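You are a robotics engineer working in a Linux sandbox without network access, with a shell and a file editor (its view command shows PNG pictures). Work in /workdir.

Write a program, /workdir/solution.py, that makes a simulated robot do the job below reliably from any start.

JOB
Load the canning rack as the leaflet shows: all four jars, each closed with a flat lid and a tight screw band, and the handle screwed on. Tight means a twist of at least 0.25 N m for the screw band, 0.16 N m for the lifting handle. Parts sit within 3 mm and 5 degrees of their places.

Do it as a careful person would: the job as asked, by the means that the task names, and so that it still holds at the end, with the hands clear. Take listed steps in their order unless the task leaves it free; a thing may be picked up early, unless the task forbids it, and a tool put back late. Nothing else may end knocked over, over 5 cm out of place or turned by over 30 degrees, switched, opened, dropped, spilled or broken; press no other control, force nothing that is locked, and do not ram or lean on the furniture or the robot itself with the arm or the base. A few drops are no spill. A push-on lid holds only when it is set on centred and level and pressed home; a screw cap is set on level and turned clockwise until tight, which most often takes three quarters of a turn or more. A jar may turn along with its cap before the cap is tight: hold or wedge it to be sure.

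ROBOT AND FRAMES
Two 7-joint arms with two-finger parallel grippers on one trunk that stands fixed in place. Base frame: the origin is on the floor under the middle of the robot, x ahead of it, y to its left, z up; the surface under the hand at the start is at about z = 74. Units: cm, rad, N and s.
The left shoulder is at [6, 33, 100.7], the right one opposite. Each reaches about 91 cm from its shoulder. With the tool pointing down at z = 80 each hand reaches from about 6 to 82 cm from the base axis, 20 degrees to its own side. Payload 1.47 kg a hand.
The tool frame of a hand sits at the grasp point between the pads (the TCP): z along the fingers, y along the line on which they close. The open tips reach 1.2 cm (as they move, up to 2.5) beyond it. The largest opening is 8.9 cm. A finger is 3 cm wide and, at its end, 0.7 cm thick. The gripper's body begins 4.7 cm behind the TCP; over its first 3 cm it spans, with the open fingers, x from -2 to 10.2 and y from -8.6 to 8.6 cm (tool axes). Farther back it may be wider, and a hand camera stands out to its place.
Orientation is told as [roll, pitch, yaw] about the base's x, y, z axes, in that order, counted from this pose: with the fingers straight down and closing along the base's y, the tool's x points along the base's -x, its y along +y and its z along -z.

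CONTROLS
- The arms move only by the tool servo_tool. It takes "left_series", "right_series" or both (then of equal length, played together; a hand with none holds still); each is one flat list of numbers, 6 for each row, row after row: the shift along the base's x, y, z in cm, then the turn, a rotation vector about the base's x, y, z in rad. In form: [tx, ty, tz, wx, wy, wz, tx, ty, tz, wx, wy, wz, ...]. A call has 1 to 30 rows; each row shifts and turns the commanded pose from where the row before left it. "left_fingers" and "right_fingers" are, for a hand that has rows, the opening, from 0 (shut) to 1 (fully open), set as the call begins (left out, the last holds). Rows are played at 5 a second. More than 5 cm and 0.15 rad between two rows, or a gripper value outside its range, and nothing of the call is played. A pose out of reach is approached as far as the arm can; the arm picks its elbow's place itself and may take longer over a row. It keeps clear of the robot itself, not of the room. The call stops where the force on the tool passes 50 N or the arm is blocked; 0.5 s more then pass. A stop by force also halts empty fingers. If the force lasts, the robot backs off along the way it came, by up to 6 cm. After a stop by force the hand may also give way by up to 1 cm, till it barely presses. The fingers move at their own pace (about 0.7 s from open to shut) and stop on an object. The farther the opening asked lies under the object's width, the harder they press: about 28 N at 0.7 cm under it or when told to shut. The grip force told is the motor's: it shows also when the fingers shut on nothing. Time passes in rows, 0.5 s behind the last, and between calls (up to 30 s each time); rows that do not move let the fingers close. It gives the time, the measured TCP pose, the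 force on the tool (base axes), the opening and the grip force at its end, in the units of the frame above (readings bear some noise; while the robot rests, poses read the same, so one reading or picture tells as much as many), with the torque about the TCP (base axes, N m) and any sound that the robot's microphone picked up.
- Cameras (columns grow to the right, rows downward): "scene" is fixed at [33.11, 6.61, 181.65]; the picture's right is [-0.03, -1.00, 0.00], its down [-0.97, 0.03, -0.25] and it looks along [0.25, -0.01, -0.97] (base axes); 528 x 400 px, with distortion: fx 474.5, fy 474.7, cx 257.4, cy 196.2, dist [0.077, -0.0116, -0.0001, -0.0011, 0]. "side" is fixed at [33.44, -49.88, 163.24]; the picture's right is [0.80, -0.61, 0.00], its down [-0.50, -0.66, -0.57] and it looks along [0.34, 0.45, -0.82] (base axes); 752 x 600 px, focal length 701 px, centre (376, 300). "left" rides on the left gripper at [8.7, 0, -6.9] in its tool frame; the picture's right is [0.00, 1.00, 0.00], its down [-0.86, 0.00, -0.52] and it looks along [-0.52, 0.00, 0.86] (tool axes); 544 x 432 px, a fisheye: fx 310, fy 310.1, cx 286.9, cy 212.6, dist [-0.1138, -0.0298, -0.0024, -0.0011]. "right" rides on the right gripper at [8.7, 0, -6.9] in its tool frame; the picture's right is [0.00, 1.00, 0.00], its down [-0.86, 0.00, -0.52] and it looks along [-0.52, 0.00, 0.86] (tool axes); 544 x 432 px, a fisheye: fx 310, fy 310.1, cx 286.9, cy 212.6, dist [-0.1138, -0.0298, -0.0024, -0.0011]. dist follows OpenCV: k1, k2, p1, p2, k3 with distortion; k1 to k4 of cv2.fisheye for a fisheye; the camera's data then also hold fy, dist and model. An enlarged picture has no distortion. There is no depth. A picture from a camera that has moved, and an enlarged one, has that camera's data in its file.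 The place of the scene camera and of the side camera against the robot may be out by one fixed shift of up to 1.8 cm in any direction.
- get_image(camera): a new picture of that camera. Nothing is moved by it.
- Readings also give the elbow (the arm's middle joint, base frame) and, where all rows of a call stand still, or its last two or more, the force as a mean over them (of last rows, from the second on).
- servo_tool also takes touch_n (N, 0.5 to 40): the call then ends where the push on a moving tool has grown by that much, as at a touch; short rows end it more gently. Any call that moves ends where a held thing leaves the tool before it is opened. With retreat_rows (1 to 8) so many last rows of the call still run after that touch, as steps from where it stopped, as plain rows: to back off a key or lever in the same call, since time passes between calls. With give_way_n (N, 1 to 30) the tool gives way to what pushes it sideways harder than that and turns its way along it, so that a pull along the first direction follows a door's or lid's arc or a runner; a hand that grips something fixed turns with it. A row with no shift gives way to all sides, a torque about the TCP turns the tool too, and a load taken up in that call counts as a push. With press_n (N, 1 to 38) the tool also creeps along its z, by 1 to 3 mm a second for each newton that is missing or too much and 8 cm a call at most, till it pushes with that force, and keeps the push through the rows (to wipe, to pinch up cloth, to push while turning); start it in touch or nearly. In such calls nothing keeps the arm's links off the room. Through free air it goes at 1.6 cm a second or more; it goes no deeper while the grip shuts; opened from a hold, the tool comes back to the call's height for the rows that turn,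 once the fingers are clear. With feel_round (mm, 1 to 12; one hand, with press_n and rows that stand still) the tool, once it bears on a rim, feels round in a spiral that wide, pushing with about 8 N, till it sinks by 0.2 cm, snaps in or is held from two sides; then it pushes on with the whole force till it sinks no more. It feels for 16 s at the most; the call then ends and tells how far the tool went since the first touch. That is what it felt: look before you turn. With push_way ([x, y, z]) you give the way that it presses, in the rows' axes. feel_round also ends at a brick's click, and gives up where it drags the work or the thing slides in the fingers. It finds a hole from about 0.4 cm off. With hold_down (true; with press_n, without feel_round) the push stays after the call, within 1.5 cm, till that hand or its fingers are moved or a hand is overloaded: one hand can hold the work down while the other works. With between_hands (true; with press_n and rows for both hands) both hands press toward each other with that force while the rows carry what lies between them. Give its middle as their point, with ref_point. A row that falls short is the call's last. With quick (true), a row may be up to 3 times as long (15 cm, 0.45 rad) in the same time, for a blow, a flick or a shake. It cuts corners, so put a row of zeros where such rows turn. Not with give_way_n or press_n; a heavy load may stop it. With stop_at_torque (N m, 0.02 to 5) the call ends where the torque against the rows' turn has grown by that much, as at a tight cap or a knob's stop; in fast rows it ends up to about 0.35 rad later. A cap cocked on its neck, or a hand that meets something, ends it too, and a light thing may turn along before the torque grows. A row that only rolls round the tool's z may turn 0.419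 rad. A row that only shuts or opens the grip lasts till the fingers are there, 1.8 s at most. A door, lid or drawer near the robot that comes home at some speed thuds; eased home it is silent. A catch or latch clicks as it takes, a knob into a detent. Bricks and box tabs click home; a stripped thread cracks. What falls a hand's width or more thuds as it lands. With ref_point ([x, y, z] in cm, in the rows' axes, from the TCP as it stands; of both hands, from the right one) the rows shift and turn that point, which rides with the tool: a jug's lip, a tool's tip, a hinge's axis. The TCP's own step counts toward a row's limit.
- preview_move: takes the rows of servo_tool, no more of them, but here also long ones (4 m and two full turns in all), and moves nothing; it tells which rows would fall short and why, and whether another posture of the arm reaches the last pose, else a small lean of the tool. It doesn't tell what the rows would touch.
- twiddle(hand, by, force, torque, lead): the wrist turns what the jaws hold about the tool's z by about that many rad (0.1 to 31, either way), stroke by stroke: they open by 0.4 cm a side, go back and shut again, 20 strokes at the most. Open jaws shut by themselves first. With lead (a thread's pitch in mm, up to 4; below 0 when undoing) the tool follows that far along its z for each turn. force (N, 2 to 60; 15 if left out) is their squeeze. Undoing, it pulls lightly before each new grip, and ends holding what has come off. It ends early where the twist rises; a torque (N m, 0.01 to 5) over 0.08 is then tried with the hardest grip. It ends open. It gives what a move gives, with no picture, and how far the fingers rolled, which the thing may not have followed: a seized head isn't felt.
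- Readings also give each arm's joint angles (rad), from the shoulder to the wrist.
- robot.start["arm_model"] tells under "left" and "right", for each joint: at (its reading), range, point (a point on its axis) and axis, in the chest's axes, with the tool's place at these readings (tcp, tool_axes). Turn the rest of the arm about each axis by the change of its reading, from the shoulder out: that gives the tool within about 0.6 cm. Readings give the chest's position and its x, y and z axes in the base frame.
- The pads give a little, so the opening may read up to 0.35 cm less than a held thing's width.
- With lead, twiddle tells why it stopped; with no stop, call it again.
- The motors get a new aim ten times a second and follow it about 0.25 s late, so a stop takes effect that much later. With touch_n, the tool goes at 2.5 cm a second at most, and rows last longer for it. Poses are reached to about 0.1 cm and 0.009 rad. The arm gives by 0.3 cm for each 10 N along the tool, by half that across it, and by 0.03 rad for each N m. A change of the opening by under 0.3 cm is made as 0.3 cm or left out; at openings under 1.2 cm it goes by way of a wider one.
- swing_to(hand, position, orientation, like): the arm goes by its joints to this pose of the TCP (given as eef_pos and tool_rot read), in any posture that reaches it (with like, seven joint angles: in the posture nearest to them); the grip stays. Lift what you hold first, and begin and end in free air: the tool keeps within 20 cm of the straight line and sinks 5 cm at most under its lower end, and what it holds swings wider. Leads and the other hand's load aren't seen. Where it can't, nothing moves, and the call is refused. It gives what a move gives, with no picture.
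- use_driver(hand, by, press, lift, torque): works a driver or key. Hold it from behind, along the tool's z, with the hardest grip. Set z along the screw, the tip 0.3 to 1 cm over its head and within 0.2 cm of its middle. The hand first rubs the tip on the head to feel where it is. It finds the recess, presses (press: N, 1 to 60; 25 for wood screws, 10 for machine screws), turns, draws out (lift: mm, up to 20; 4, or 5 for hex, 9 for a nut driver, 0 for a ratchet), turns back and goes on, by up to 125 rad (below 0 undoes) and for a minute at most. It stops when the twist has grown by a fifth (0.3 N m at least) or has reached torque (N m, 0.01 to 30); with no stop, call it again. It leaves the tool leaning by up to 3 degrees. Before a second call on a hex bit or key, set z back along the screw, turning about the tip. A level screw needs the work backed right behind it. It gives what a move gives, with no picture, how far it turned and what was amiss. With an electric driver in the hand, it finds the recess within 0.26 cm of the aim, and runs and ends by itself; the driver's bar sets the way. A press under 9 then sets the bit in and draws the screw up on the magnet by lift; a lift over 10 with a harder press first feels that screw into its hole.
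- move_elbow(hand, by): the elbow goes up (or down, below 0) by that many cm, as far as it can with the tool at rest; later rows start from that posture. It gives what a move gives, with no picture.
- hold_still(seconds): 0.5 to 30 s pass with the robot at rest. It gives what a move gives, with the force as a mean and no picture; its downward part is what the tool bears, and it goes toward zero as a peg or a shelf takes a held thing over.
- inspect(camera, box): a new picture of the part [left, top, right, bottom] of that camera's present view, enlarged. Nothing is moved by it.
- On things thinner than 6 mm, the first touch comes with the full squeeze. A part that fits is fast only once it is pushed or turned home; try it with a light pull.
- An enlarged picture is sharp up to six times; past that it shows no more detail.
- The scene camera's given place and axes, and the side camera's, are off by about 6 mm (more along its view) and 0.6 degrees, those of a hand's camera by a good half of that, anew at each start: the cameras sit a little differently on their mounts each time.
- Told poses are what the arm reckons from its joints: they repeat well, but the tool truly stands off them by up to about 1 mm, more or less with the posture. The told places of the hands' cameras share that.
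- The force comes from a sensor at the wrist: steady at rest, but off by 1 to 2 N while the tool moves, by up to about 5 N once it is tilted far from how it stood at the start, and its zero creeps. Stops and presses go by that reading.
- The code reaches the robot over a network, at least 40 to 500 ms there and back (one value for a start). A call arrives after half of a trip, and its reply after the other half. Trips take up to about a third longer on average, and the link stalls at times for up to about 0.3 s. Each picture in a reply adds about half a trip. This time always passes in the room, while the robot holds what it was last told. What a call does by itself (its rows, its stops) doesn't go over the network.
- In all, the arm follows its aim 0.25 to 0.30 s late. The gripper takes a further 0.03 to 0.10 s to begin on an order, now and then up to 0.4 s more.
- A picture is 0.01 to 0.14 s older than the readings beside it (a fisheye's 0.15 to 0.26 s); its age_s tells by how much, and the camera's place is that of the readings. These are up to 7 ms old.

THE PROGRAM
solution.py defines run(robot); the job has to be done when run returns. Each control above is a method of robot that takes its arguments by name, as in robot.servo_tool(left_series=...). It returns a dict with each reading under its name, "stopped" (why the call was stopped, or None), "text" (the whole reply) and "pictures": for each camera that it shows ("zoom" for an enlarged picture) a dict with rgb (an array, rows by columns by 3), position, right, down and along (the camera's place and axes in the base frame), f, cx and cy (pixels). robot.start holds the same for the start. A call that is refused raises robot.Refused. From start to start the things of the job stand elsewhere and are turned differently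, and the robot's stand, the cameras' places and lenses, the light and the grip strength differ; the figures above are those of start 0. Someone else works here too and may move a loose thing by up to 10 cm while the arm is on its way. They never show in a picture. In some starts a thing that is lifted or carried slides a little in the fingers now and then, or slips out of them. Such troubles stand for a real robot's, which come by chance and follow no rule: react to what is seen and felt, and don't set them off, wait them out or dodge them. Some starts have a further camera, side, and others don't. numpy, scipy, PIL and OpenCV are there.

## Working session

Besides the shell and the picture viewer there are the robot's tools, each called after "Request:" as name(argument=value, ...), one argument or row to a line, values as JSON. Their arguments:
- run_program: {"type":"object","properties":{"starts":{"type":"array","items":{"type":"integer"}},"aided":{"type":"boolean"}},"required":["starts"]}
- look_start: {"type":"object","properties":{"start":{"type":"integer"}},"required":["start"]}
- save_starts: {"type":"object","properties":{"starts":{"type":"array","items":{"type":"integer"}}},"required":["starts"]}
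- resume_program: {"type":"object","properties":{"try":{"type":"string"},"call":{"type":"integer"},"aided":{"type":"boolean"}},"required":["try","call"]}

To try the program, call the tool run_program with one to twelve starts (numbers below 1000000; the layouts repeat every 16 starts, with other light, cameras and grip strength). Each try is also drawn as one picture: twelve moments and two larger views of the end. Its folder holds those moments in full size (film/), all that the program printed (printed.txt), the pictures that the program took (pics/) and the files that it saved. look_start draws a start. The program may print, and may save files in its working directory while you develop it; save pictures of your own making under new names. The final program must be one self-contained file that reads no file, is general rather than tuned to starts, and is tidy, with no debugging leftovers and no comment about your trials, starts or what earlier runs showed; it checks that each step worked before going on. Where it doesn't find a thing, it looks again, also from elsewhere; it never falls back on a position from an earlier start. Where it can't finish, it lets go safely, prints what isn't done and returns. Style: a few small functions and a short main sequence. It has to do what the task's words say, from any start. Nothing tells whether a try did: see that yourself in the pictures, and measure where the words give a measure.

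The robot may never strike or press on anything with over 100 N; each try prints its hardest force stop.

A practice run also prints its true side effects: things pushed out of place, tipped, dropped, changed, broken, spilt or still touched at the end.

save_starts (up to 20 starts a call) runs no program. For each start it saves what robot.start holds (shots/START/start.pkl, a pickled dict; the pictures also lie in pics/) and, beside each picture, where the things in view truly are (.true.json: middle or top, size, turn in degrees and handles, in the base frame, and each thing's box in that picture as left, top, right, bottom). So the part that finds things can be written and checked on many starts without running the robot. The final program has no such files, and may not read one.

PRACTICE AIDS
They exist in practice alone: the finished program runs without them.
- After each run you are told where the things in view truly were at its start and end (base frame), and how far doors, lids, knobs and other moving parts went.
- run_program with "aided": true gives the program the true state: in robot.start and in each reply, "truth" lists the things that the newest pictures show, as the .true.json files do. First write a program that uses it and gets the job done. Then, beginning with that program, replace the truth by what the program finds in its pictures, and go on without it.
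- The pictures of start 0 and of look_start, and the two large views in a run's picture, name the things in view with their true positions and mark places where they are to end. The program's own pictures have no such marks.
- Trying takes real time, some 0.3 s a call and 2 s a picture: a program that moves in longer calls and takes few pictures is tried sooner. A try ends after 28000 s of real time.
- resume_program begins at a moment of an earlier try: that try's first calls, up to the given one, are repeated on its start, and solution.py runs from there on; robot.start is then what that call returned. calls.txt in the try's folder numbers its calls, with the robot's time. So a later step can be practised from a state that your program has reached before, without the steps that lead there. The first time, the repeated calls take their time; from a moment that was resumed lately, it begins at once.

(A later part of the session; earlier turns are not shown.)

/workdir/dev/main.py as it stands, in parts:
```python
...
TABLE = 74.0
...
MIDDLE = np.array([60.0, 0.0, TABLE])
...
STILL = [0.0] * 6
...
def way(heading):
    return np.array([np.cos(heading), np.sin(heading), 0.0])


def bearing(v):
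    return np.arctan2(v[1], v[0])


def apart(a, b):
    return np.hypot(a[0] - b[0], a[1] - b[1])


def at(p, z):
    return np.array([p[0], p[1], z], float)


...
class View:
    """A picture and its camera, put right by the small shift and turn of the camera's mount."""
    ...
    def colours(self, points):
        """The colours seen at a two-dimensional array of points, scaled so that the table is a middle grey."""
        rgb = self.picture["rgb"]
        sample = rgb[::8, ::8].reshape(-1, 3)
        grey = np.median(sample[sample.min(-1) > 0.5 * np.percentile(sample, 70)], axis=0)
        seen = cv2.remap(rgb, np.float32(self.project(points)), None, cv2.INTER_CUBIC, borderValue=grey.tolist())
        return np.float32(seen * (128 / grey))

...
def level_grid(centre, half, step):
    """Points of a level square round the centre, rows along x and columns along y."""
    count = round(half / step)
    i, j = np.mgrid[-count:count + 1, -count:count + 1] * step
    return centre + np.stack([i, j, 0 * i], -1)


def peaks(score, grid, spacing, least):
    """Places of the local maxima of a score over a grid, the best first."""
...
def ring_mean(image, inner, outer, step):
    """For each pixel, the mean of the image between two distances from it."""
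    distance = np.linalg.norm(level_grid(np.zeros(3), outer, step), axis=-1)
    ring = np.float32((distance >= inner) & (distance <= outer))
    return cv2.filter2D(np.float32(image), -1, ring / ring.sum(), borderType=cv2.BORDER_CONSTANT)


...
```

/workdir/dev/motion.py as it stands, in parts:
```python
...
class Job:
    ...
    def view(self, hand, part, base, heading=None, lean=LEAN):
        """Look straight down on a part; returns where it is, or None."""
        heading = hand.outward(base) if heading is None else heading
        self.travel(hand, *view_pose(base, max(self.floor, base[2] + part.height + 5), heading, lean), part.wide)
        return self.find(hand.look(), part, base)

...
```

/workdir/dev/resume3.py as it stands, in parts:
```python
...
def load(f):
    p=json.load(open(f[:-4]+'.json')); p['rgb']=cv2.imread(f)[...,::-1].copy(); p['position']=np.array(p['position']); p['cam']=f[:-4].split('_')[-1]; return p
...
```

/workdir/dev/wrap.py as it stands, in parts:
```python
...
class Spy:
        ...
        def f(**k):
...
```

```bash
cd /workdir && cat > dev/hscore2.py <<'E'
import sys,pickle,glob,cv2,numpy as np
sys.path.insert(0,'dev')
from main import *
np.set_printoptions(precision=2,suppress=True)
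D=pickle.load(open('dev/hset.pkl','rb'))
def scores(view,t):
    c=np.array(t['centre']); 
    grid = level_grid(at(c, TABLE + 1.6), 18, 0.15)
    col=view.colours(grid).max(-1)
    dark = np.clip((75 - col) / 30, 0, 1)
    blobs = cv2.GaussianBlur(ring_mean(dark, 0, 1.7, 0.15) - 2 * ring_mean(dark, 2.5, 3.2, 0.15),(0,0),1.5)
    best=None
    for s in (1,-1):
        k=at(c+s*5.5*way(np.radians(t['yaw'])),TABLE+1.6); m=np.linalg.norm(grid-k,axis=-1)<1.5
        i=np.argmax(np.where(m,blobs,-9)); b=blobs.ravel()[i]
        if best is None or b>best[0]: best=(b,grid.reshape(-1,3)[i],s)
    b,knob,s=best
    kc=np.median(col[np.linalg.norm(grid-knob,axis=-1)<1.2])
    headings = np.arange(0, 2 * np.pi, 0.02)
    fan = np.multiply.outer(np.exp(1j * headings), np.linspace(2.6, 8.4, 20)[:, None] + 1j * np.linspace(-1.6, 1.6, 33))
    strips = np.stack([fan.real, fan.imag, 0 * fan.real], -1).reshape(len(fan), -1, 3)
    light = view.light(knob + strips).reshape(fan.shape)
    middle, left, right = light[..., 11:22], light[..., :1], light[..., -1:]
    contrast = (abs(middle - (left + right) / 2) - abs(left - right) / 2).mean(-1) * (middle.mean(-1) > 3.8)
    rod = np.percentile(contrast, 30, axis=1)
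    edges = abs(np.median(np.gradient(light, axis=2), axis=1))
    sharp = gaussian_filter1d(np.sqrt(edges[:, 9:16].mean(1) * edges[:, 17:24].mean(1)), 2, mode="wrap")
    true=bearing(c-knob); near=np.cos(headings-true)>0.98
    return b,kc,rod[near].max(),rod[~near].max(),sharp[near].max(),sharp[np.cos(headings-true)<0.95].max()
R=[]
for run,q,t in D:
    q=dict(q,rgb=cv2.imdecode(q['rgb'],1)); v=View(q,q['mount'][0] if q['mount'] else STILL)
    s=scores(v,t); R.append((run,q['n'],q['cam'],*s))
for kind in (('left','right'),('scene','side')):
    r=[x for x in R if x[2] in kind]; A=np.array([x[3:] for x in r])
    print(kind,len(r),'\n',np.percentile(A,[0,2,10,50,90,100],axis=0).round(3))
    for x in r:
        if x[3]<.56 or x[5]<.13: print(x[:3],np.round(x[3:],3))
E
python3 dev/hscore2.py
```

```text
('left', 'right') 116 
 [[ -0.    22.04  -0.09   0.     0.     0.  ]
 [  0.    22.5   -0.05   0.     0.     0.01]
 [  0.    24.84  -0.02   0.     0.     0.01]
 [  0.19  66.83   0.04   0.07   0.02   0.01]
 [  0.82 143.85   0.34   0.32   0.07   0.03]
 [  0.85 186.29   0.43   0.47   0.09   0.04]]
('044_start85', 365, 'right') [  0.   126.27  -0.01   0.02   0.     0.01]
('044_start86', 398, 'right') [  0.   124.67  -0.03   0.     0.     0.01]
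('044_start89', 470, 'right') [  0.   139.06  -0.01   0.     0.     0.01]
('044_start95', 422, 'right') [ 0.77 31.26  0.1   0.01  0.07  0.01]
('045_start97', 32, 'right') [ 0.02 67.37  0.02  0.13  0.01  0.02]
('045_start97', 45, 'right') [  0.   133.15  -0.02   0.01   0.     0.01]
('045_start97', 72, 'right') [ 0.24 71.2   0.1   0.11  0.02  0.02]
('045_start97', 81, 'right') [ 0.2  67.7   0.11  0.1   0.02  0.02]
('045_start97', 93, 'right') [  0.   149.61  -0.03   0.01   0.     0.01]
('045_start97', 105, 'right') [  0.   146.06  -0.04   0.01   0.     0.01]
('045_start97', 117, 'right') [  0.   139.09  -0.02   0.02   0.     0.01]
('045_start97', 129, 'right') [ -0.   146.63  -0.05   0.01   0.     0.01]
('045_start97', 141, 'right') [  0.   148.82  -0.02   0.01   0.     0.01]
('045_start97', 153, 'right') [  0.   147.37  -0.02   0.01   0.     0.01]
('045_start97', 165, 'right') [  0.   147.5   -0.02   0.01   0.     0.01]
('045_start97', 177, 'right') [  0.   139.64  -0.02   0.02   0.     0.01]
('045_start97', 189, 'right') [  0.   150.54  -0.     0.02   0.     0.01]
('045_start97', 201, 'right') [  0.   148.21  -0.01   0.01   0.     0.01]
('045_start97', 213, 'right') [  0.   146.29  -0.03   0.01   0.     0.01]
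('045_start97', 225, 'right') [  0.   147.12  -0.02   0.01   0.     0.01]
('046_start97', 32, 'right') [ 0.02 66.5  -0.02  0.11  0.01  0.02]
('046_start97', 45, 'left') [  0.   134.4   -0.     0.     0.     0.01]
('046_start97', 72, 'right') [ 0.2  71.95  0.12  0.09  0.02  0.02]
('046_start97', 81, 'right') [ 0.19 67.15  0.11  0.09  0.02  0.02]
('046_start97', 93, 'left') [  0.   137.32  -0.     0.     0.     0.01]
('046_start97', 120, 'right') [ 0.1  68.32  0.    0.    0.01  0.02]
('046_start97', 147, 'right') [ 0.03 62.98  0.    0.19  0.02  0.03]
('046_start97', 160, 'right') [  0.   128.    -0.01   0.01   0.     0.01]
('046_start97', 187, 'right') [ 0.24 65.14  0.    0.13  0.01  0.02]
('046_start97', 196, 'right') [ 0.22 65.96 -0.03  0.14  0.01  0.02]
('046_start97', 208, 'right') [  0.   134.21  -0.01   0.01   0.     0.01]
('046_start97', 235, 'right') [ 0.09 65.08 -0.09  0.08  0.02  0.03]
('046_start97', 262, 'right') [  0.   142.39  -0.     0.     0.     0.01]
('046_start97', 289, 'right') [ 0.   95.14  0.02  0.05  0.01  0.02]
('046_start97', 300, 'right') [  0.   125.63  -0.01   0.     0.     0.01]
('046_start97', 312, 'right') [  0.   123.82  -0.03   0.01   0.     0.01]
('046_start97', 339, 'right') [ 0.05 74.98  0.03  0.12  0.01  0.02]
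('046_start97', 348, 'right') [ 0.02 71.44  0.    0.12  0.01  0.03]
('046_start97', 357, 'right') [ -0.   137.96  -0.07   0.08   0.01   0.01]
('046_start97', 366, 'right') [ 0.06 70.17  0.05  0.11  0.02  0.03]
('046_start97', 375, 'right') [ 0.01 76.17  0.    0.12  0.01  0.03]
('046_start97', 384, 'right') [ 0.03 73.76  0.03  0.11  0.02  0.03]
('046_start97', 393, 'right') [ 0.01 79.48 -0.01  0.08  0.01  0.03]
('046_start97', 402, 'right') [ 0.05 70.96  0.02  0.11  0.02  0.03]
('046_start97', 411, 'right') [ 0.03 77.25  0.01  0.11  0.01  0.03]
('046_start97', 420, 'right') [ 0.05 73.04  0.02  0.12  0.02  0.02]
('046_start97', 429, 'right') [ 0.   78.35 -0.01  0.08  0.01  0.03]
('046_start97', 438, 'right') [ 0.05 70.17  0.04  0.11  0.02  0.02]
('046_start97', 447, 'right') [ 0.03 76.63  0.03  0.1   0.01  0.03]
('046_start97', 456, 'right') [ 0.07 73.35  0.02  0.11  0.01  0.03]
('047_start101', 445, 'right') [  0.   136.86  -0.     0.     0.     0.01]
('047_start102', 368, 'right') [  0.   115.07  -0.01   0.01   0.     0.02]
('047_start102', 379, 'right') [  0.   186.29  -0.02   0.     0.     0.01]
('047_start104', 356, 'right') [ 0.69 25.6   0.06  0.08  0.07  0.01]
('047_start104', 358, 'right') [ 0.68 27.09  0.08  0.09  0.06  0.01]
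('047_start104', 362, 'right') [ 0.72 23.74  0.07  0.07  0.06  0.01]
('047_start104', 370, 'right') [ 0.7  25.23  0.09  0.09  0.07  0.01]
('047_start104', 372, 'right') [ 0.74 27.6   0.1   0.11  0.06  0.01]
('047_start105', 438, 'right') [  0.   134.65  -0.     0.01   0.     0.02]
('047_start105', 450, 'right') [  0.   128.    -0.01   0.01   0.     0.01]
('047_start106', 377, 'right') [  0.   142.54  -0.01   0.     0.     0.  ]
('047_start117', 365, 'right') [  0.   135.43  -0.01   0.     0.     0.01]
('047_start117', 376, 'right') [  0.   125.51   0.     0.     0.     0.01]
('047_start118', 373, 'right') [  0.   128.    -0.02   0.     0.     0.01]
('047_start121', 425, 'right') [  0.   123.01  -0.02   0.01   0.     0.01]
('047_start122', 388, 'right') [  0.   144.41  -0.01   0.     0.     0.01]
('056_start7', 206, 'right') [  0.   131.2    0.     0.01   0.     0.01]
('061_start136', 376, 'right') [ 0.65 25.1   0.06  0.09  0.07  0.01]
('061_start136', 380, 'right') [ 0.67 24.14  0.06  0.07  0.07  0.01]
('061_start136', 386, 'right') [ 0.63 22.95  0.03  0.06  0.06  0.01]
('061_start136', 392, 'right') [ 0.62 25.75  0.07  0.04  0.07  0.02]
('061_start136', 406, 'right') [ 0.63 24.82  0.05  0.06  0.06  0.01]
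('061_start136', 408, 'right') [ 0.73 28.9   0.1   0.04  0.04  0.01]
('061_start137', 371, 'right') [  0.   132.96  -0.04   0.01   0.     0.01]
('061_start138', 402, 'right') [  0.  143.3  -0.    0.    0.    0. ]
('scene', 'side') 78 
 [[ 0.43 15.71 -0.06  0.    0.01  0.01]
 [ 0.49 20.88 -0.05  0.    0.01  0.01]
 [ 0.62 23.94  0.04  0.01  0.02  0.01]
 [ 0.77 29.32  0.22  0.14  0.05  0.02]
 [ 0.86 40.47  0.31  0.27  0.1   0.04]
 [ 0.89 49.05  0.45  0.35  0.13  0.08]]
('044_start84', 3, 'scene') [ 0.43 29.61  0.19  0.1   0.08  0.01]
('044_start93', 3, 'scene') [ 0.78 29.73 -0.05  0.25  0.05  0.04]
('044_start96', 3, 'scene') [ 0.77 36.86 -0.03  0.23  0.01  0.02]
('047_start101', 3, 'scene') [ 0.82 26.3   0.13  0.17  0.07  0.04]
('047_start102', 3, 'scene') [ 0.57 19.48  0.04  0.21  0.02  0.02]
('047_start117', 3, 'scene') [ 0.73 35.6  -0.02  0.23  0.04  0.08]
('050_start223', 15, 'scene') [ 0.72 28.93  0.08  0.19  0.05  0.06]
('051_start223', 8, 'scene') [ 0.71 29.67  0.08  0.19  0.05  0.05]
('054_start5', 3, 'scene') [ 0.59 24.8   0.08  0.08  0.04  0.01]
('054_start9', 3, 'scene') [ 0.75 23.94  0.11  0.16  0.01  0.02]
('055_start5', 3, 'scene') [ 0.59 25.17  0.08  0.08  0.04  0.01]
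('055_start9', 3, 'scene') [ 0.75 23.94  0.11  0.16  0.01  0.02]
('056_start13', 3, 'scene') [ 0.63 25.13 -0.06  0.3   0.02  0.03]
('056_start4', 3, 'scene') [ 0.48 22.07  0.26  0.28  0.02  0.02]
('059_start5', 3, 'scene') [ 0.59 24.83  0.08  0.08  0.04  0.01]
('060_start5', 3, 'scene') [ 0.59 24.83  0.08  0.08  0.04  0.01]
('061_start126', 3, 'scene') [ 0.65 44.8   0.04  0.26  0.03  0.04]
('061_start132', 3, 'scene') [ 0.75 29.96  0.04  0.15  0.03  0.05]
('061_start135', 3, 'scene') [ 0.8  26.52 -0.06  0.31  0.06  0.07]
('061_start136', 3, 'scene') [ 0.5  41.03  0.2   0.18  0.06  0.02]
('061_start138', 3, 'scene') [ 0.72 32.94  0.01  0.26  0.05  0.02]
('061_start223', 3, 'scene') [ 0.71 29.54  0.08  0.19  0.05  0.06]
```

```bash
cd /workdir && cat > dev/hscore3.py <<'E'
import sys,pickle,glob,json,cv2,numpy as np
sys.path.insert(0,'dev')
from main import *
from multiprocessing import Pool
headings = np.arange(0, 2 * np.pi, 0.02)
fan = np.multiply.outer(np.exp(1j * headings), np.linspace(2.6, 8.4, 20)[:, None] + 1j * np.linspace(-1.6, 1.6, 33))
strips = np.stack([fan.real, fan.imag, 0 * fan.real], -1).reshape(len(fan), -1, 3)
def cands(view,c,centre,half):
    grid = level_grid(at(centre, TABLE + 1.6), half, 0.15)
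    dark = np.clip((75 - view.colours(grid).max(-1)) / 30, 0, 1)
    blobs = cv2.GaussianBlur(ring_mean(dark, 0, 1.7, 0.15) - 2 * ring_mean(dark, 2.5, 3.2, 0.15),(0,0),1.5)
    out=[]
    for knob in peaks(blobs, grid, 21, 0.40):
        if not (knob[0]>20 and abs(knob[1])<64 and knob[0]<100): continue
        b=map_coordinates(blobs,((knob-grid[0,0])[:2]/0.15)[:,None],order=1)[0]
        out.append((knob,b,np.float16(view.light(knob + strips).reshape(fan.shape)),bearing(c-knob) if 4<apart(c,knob)<7.3 else None))
    return out
def one(f):
    try: L=pickle.load(open(f,'rb'))
    except Exception: return []
    out=[];k=0;seen=0
    for q in L:
        hs=[t for t in q.get('truth') or [] if t['name']=='lifting handle' and 60<t['tilt']<120]
        if not hs: continue
        c=np.array(hs[0]['centre']); hand=q['cam'] in('left','right')
        if hand and q['position'][2]<108: continue
        if not hand and q['n']<200:
            k+=1
            if k>1 or not f.startswith(('runs/061','runs/047','runs/044')): continue
        seen+=1
        if seen>8: break
        q=dict(q,rgb=cv2.imdecode(q['rgb'],1)); v=View(q,q['mount'][0] if q['mount'] else STILL)
        close=hand and q['position'][2]<113.5
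        out+=[(f.split('/')[1],q['n'],'close' if close else 'hand' if hand else 'fixed',*x) for x in cands(v,c,q['position'] if close else MIDDLE,18 if close else 62)]
    return out
if __name__=='__main__':
    fs=[f for f in sorted(glob.glob('runs/0[3-6]*/log.pkl')) if 'start97' not in f]
    with Pool(4) as p: R=sum(p.map(one,fs),[])
    pickle.dump(R,open('/tmp/hc.pkl','wb'))
    import collections; print(collections.Counter((r[2],r[6] is not None) for r in R))
E
nproc; time python3 dev/hscore3.py
```

```text
2
Counter({('fixed', False): 398, ('hand', False): 253, ('fixed', True): 133, ('hand', True): 53})
real	0m32.338s
user	0m56.380s
sys	0m4.752s
```

```bash
cd /workdir && sed -i "s/q\['position'\]\[2\]<108: continue/q['position'][2]<105.5: continue/; s/<113.5/<109/; s/Pool(4)/Pool(2)/" dev/hscore3.py && python3 dev/hscore3.py && cat > dev/hscore4.py <<'E'
import pickle,numpy as np
from scipy.ndimage import gaussian_filter1d
np.set_printoptions(precision=3,suppress=True,linewidth=200)
R=pickle.load(open('/tmp/hc.pkl','rb')); headings = np.arange(0, 2 * np.pi, 0.02)
def old(light):
    middle, left, right = light[..., 11:22], light[..., :1], light[..., -1:]
    contrast = (abs(middle - (left + right) / 2) - abs(left - right) / 2).mean(-1) * (middle.mean(-1) > 3.8)
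    rod = np.percentile(contrast, 30, axis=1)
    edges = abs(np.median(np.gradient(light, axis=2), axis=1))
    sharp = gaussian_filter1d(np.sqrt(edges[:, 9:16].mean(1) * edges[:, 17:24].mean(1)), 2, mode="wrap")
    return rod.max(), headings[np.argmax(sharp * (np.cos(headings - headings[rod.argmax()]) > 0.98))]
def sharp_(light,bright=3.8,k=0):
    edges = abs(np.median(np.gradient(light, axis=2), axis=1))
    s=np.sqrt(edges[:, 9:16].mean(1) * edges[:, 17:24].mean(1))-k*(edges[:,:7].mean(1)+edges[:,-7:].mean(1))/2
    s*=np.percentile(light[...,11:22].mean(-1),20,axis=1)>bright
    return gaussian_filter1d(s, 2, mode="wrap")
def new(light,**k):
    s=sharp_(light,**k); return s.max(),headings[s.argmax()]
def both(light):
    middle, left, right = light[..., 11:22], light[..., :1], light[..., -1:]
    contrast = (abs(middle - (left + right) / 2) - abs(left - right) / 2).mean(-1) * (middle.mean(-1) > 3.8)
    rod = np.percentile(contrast, 30, axis=1)
    s=sharp_(light)+0.15*gaussian_filter1d(rod,2,mode='wrap'); return s.max(),headings[s.argmax()]
if __name__=='__main__':
  for name,f in (('old',old),('sharp',new),('sharp-k',lambda l:new(l,k=1)),('both',both)):
    for kind in 'close','hand','fixed':
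        T=[];F=[];E=[]
        for r in R:
            if r[2]!=kind or r[4]<0.48: continue
            s,h=f(np.float32(r[5]))
            if r[6] is None: F.append(s)
            else: T.append(s); E.append(abs((h-r[6]+np.pi)%(2*np.pi)-np.pi))
        T,E=np.array(T),np.array(E)
        print(name,kind,'true',len(T),'wrong heading',(E>0.25).sum(),'err',np.percentile(E[E<.25],[50,95]),'low',np.sort(T[E<.25])[:8],'| false',len(F),np.percentile(F,[50,75,90,100]) if F else '')
E
python3 dev/hscore4.py
```

```text
Counter({('fixed', False): 392, ('close', False): 252, ('hand', False): 228, ('close', True): 157, ('fixed', True): 130, ('hand', True): 45})
old close true 155 wrong heading 4 err [0.029 0.074] low [0.041 0.042 0.057 0.068 0.074 0.075 0.077 0.078] | false 129 [0.007 0.013 0.063 0.188]
old hand true 41 wrong heading 14 err [0.027 0.1  ] low [0.037 0.085 0.102 0.117 0.129 0.135 0.148 0.159] | false 142 [0.015 0.05  0.102 0.465]
old fixed true 125 wrong heading 31 err [0.073 0.208] low [0.07  0.094 0.101 0.113 0.141 0.143 0.161 0.164] | false 217 [0.017 0.072 0.172 1.125]
sharp close true 155 wrong heading 8 err [0.028 0.07 ] low [0.02  0.022 0.022 0.023 0.023 0.023 0.024 0.027] | false 129 [0.004 0.013 0.023 0.065]
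sharp hand true 41 wrong heading 10 err [0.03  0.213] low [0.012 0.013 0.017 0.019 0.025 0.025 0.026 0.033] | false 142 [0.006 0.02  0.029 0.04 ]
sharp fixed true 125 wrong heading 31 err [0.066 0.218] low [0.008 0.009 0.022 0.022 0.023 0.024 0.024 0.024] | false 217 [0.008 0.016 0.034 0.104]
sharp-k close true 155 wrong heading 14 err [0.026 0.07 ] low [0.005 0.006 0.009 0.01  0.012 0.013 0.013 0.014] | false 129 [0.002 0.006 0.013 0.048]
sharp-k hand true 41 wrong heading 10 err [0.036 0.203] low [0.003 0.003 0.005 0.006 0.009 0.011 0.013 0.019] | false 142 [0.003 0.011 0.017 0.029]
sharp-k fixed true 125 wrong heading 29 err [0.078 0.229] low [0.004 0.005 0.008 0.008 0.011 0.011 0.012 0.012] | false 217 [0.004 0.009 0.019 0.089]
both close true 155 wrong heading 3 err [0.061 0.126] low [0.028 0.029 0.04  0.045 0.045 0.046 0.046 0.046] | false 129 [0.003 0.007 0.017 0.035]
both hand true 41 wrong heading 11 err [0.046 0.104] low [0.023 0.026 0.027 0.029 0.033 0.037 0.046 0.047] | false 142 [0.005 0.014 0.023 0.079]
both fixed true 125 wrong heading 29 err [0.071 0.225] low [0.008 0.016 0.033 0.037 0.037 0.04  0.041 0.041] | false 217 [0.006 0.015 0.041 0.167]
```

```bash
cd /workdir && cat > dev/hscore5.py <<'E'
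import sys; sys.path.insert(0,'dev')
from hscore4 import *
def comb(light,w=0.15):
    middle, left, right = light[..., 11:22], light[..., :1], light[..., -1:]
    contrast = (abs(middle - (left + right) / 2) - abs(left - right) / 2).mean(-1)
    edges = abs(np.median(np.gradient(light, axis=2), axis=1))
    sharp = gaussian_filter1d(np.sqrt(edges[:, 9:16].mean(1) * edges[:, 17:24].mean(1)), 2, mode="wrap")
    rod = (sharp + w * np.percentile(contrast, 30, axis=1)) * (np.percentile(middle.mean(-1), 30, axis=1) > 3.8)
    return rod.max(), headings[np.argmax(sharp * (np.cos(headings - headings[rod.argmax()]) > 0.98))]
rows=[]
for r in R:
    if r[4]<0.42: continue
    s,h=comb(np.float32(r[5])); e=None if r[6] is None else abs((h-r[6]+np.pi)%(2*np.pi)-np.pi)
    rows.append((r[2],r[0],r[1],r[3][:2].round(1),round(r[4],2),round(float(s),3),round(float(old(np.float32(r[5]))[0]),2),e if e is None else round(e,2)))
c=[x for x in rows if x[0]=='close']
print('true low / wrong'); [print(x) for x in c if x[7] is not None and (x[5]<0.05 or x[7]>0.12)]
print('false high'); [print(x) for x in c if x[7] is None and x[5]>0.028]
for kind in 'hand','fixed':
    c=[x for x in rows if x[0]==kind and x[4]>0.48]
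    for th in (0.03,0.035,0.04): print(kind,th,'true pass',sum(x[7] is not None and x[5]>th for x in c),'old',sum(x[7] is not None and x[6]>.1 for x in c),'of',sum(x[7] is not None for x in c),'false pass',sum(x[7] is None and x[5]>th for x in c),'old',sum(x[7] is None and x[6]>.1 for x in c))
E
python3 dev/hscore5.py | sed 's/np.float64//g; s/array//g'
```

```text
true low / wrong
('close', '033_start73', 411, ([ 83.5, -26.3]), np.float32(0.78), 0.033, 0.14, (0.03))
('close', '033_start73', 411, ([ 73.6, -24. ]), np.float32(0.45), 0.042, 0.16, (0.13))
('close', '033_start73', 422, ([ 74.3, -19.6]), np.float32(0.86), 0.049, 0.04, (0.05))
('close', '038_start1', 169, ([72.4, 21.1]), np.float32(0.85), 0.048, 0.18, (0.04))
('close', '038_start11', 207, ([43.5,  6.2]), np.float32(0.7), 0.049, 0.13, (0.05))
('close', '039_start69', 463, ([ 54.4, -40.6]), np.float32(0.75), 0.046, 0.15, (0.02))
('close', '039_start80', 428, ([ 58.3, -34.7]), np.float32(0.61), 0.03, 0.14, (0.02))
('close', '044_start84', 369, ([ 50.6, -39.9]), np.float32(0.8), 0.009, 0.02, (0.48))
('close', '047_start102', 356, ([ 85.1, -42.6]), np.float32(0.84), 0.048, 0.19, (0.01))
('close', '047_start121', 413, ([ 83.8, -26.3]), np.float32(0.85), 0.048, 0.16, (2.93))
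('close', '061_start136', 382, ([ 66.7, -32.4]), np.float32(0.72), 0.04, 0.1, (0.02))
('close', '061_start137', 359, ([ 83.8, -26.5]), np.float32(0.84), 0.053, 0.15, (2.91))
false high
('close', '030_start46', 744, ([63.8, -1.2]), np.float32(0.48), 0.036, 0.1, None)
('close', '033_start73', 422, ([54. , -7.4]), np.float32(0.53), 0.037, 0.14, None)
('close', '033_start73', 440, ([54. , -7.4]), np.float32(0.52), 0.034, 0.13, None)
('close', '035_start8', 48, ([ 58.6, -10.3]), np.float32(0.81), 0.048, 0.1, None)
('close', '038_start13', 175, ([ 44.5, -20. ]), np.float32(0.46), 0.043, 0.23, None)
('close', '038_start13', 175, ([ 58.1, -24.2]), np.float32(0.45), 0.03, 0.05, None)
('close', '038_start14', 193, ([52.4, -4.7]), np.float32(0.45), 0.036, 0.01, None)
('close', '038_start2', 135, ([51.7, 14.7]), np.float32(0.53), 0.029, 0.07, None)
('close', '038_start2', 145, ([52.1, 15.4]), np.float32(0.58), 0.043, 0.07, None)
('close', '038_start2', 152, ([52.1, 14.9]), np.float32(0.5), 0.03, 0.1, None)
('close', '038_start2', 156, ([52.1, 15.4]), np.float32(0.6), 0.042, 0.04, None)
('close', '038_start2', 165, ([52.2, 15.4]), np.float32(0.55), 0.047, 0.05, None)
('close', '039_start69', 452, ([ 46.7, -25. ]), np.float32(0.52), 0.035, 0.1, None)
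('close', '039_start69', 463, ([ 46.9, -23.7]), np.float32(0.42), 0.037, 0.11, None)
('close', '039_start90', 385, ([51.5, -6.4]), np.float32(0.42), 0.03, 0.1, None)
('close', '039_start94', 392, ([63. , -1.8]), np.float32(0.5), 0.042, 0.08, None)
('close', '044_start84', 369, ([ 46.7, -36.5]), np.float32(0.6), 0.031, 0.0, None)
('close', '047_start105', 438, ([ 66.6, -11.7]), np.float32(0.5), 0.053, 0.07, None)
('close', '047_start108', 352, ([ 69.5, -12.8]), np.float32(0.43), 0.047, 0.17, None)
('close', '047_start117', 365, ([ 53. , -25.6]), np.float32(0.54), 0.03, 0.0, None)
('close', '061_start137', 359, ([76.3, -9.7]), np.float32(0.51), 0.041, 0.19, None)
hand 0.03 true pass 30 old 29 of 41 false pass 25 old 14
hand 0.035 true pass 28 old 29 of 41 false pass 14 old 14
hand 0.04 true pass 26 old 29 of 41 false pass 8 old 14
fixed 0.03 true pass 122 old 116 of 125 false pass 46 old 34
fixed 0.035 true pass 122 old 116 of 125 false pass 42 old 34
fixed 0.04 true pass 119 old 116 of 125 false pass 39 old 34
```

```bash
cd /workdir && grep -E 'lift|stand_up|lay_ac' runs/061_start137/trace.txt runs/047_start121/trace.txt | sed -E 's/ +/ /g' | cut -c1-170; python3 - <<'E'
import pickle,cv2,numpy as np
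T=[]
for run,n in (('044_start84',369),('047_start121',413),('061_start137',359),('039_start80',428)):
    L=pickle.load(open(f'runs/{run}/log.pkl','rb'))
    q=min(L,key=lambda q:abs(q['n']-n)); im=cv2.imdecode(q['rgb'],1)[...,::-1].copy(); cv2.putText(im,run+' '+str(q['n']),(5,18),0,.6,(0,255,255),2);T.append(im)
cv2.imwrite('v/a.png',np.vstack([np.hstack(T[:2]),np.hstack(T[2:])]))
E
```

```text
runs/061_start137/trace.txt:>> 359 lift HANDLE [ 78.06 -24.95 75.6 ] 6.022
runs/061_start137/trace.txt: = 366 lay_across right HANDLE 6.022 -> None 
runs/061_start137/trace.txt: = 369 lift HANDLE [ 78.06 -24.95 75.6 ] 6.022 -> [ 62.1 -31.97 77.2 ] 
runs/061_start137/trace.txt:>> 371 lift HANDLE [ 62.01 -33.45 75.6 ] 4.722
runs/061_start137/trace.txt: = 381 stand_up right HANDLE [ 61.96 -27.55 75.8 ] -> [ 62. -36. 74.] 
runs/061_start137/trace.txt: = 381 lift HANDLE [ 62.01 -33.45 75.6 ] 4.722 -> [ 62. -36. 74.] 
runs/061_start137/trace.txt:END {'name': 'lifting handle', 'centre': [69.7, -3.8, 81.6], 'size': [3.8, 3.8, 13.3], 'yaw': -138.0, 'tilt': 0, 'foot_top_z': [74.9, 88.2]}
runs/047_start121/trace.txt:>> 413 lift HANDLE [ 78.09 -24.69 75.6 ] 6.002
runs/047_start121/trace.txt: = 420 lay_across right HANDLE 6.002 -> None 
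runs/047_start121/trace.txt: = 423 lift HANDLE [ 78.09 -24.69 75.6 ] 6.002 -> [ 62. -32.14 77.05] 
runs/047_start121/trace.txt:>> 425 lift HANDLE [ 62.61 -33.73 75.6 ] 4.722
runs/047_start121/trace.txt: = 435 stand_up right HANDLE [ 62.56 -27.83 75.8 ] -> [ 62. -36. 74.] 
runs/047_start121/trace.txt: = 435 lift HANDLE [ 62.61 -33.73 75.6 ] 4.722 -> [ 62. -36. 74.] 
runs/047_start121/trace.txt:END {'name': 'lifting handle', 'centre': [71.4, -3.5, 81.6], 'size': [3.8, 3.8, 13.3], 'yaw': -167.0, 'tilt': 0, 'foot_top_z': [74.9, 88.2]}
```

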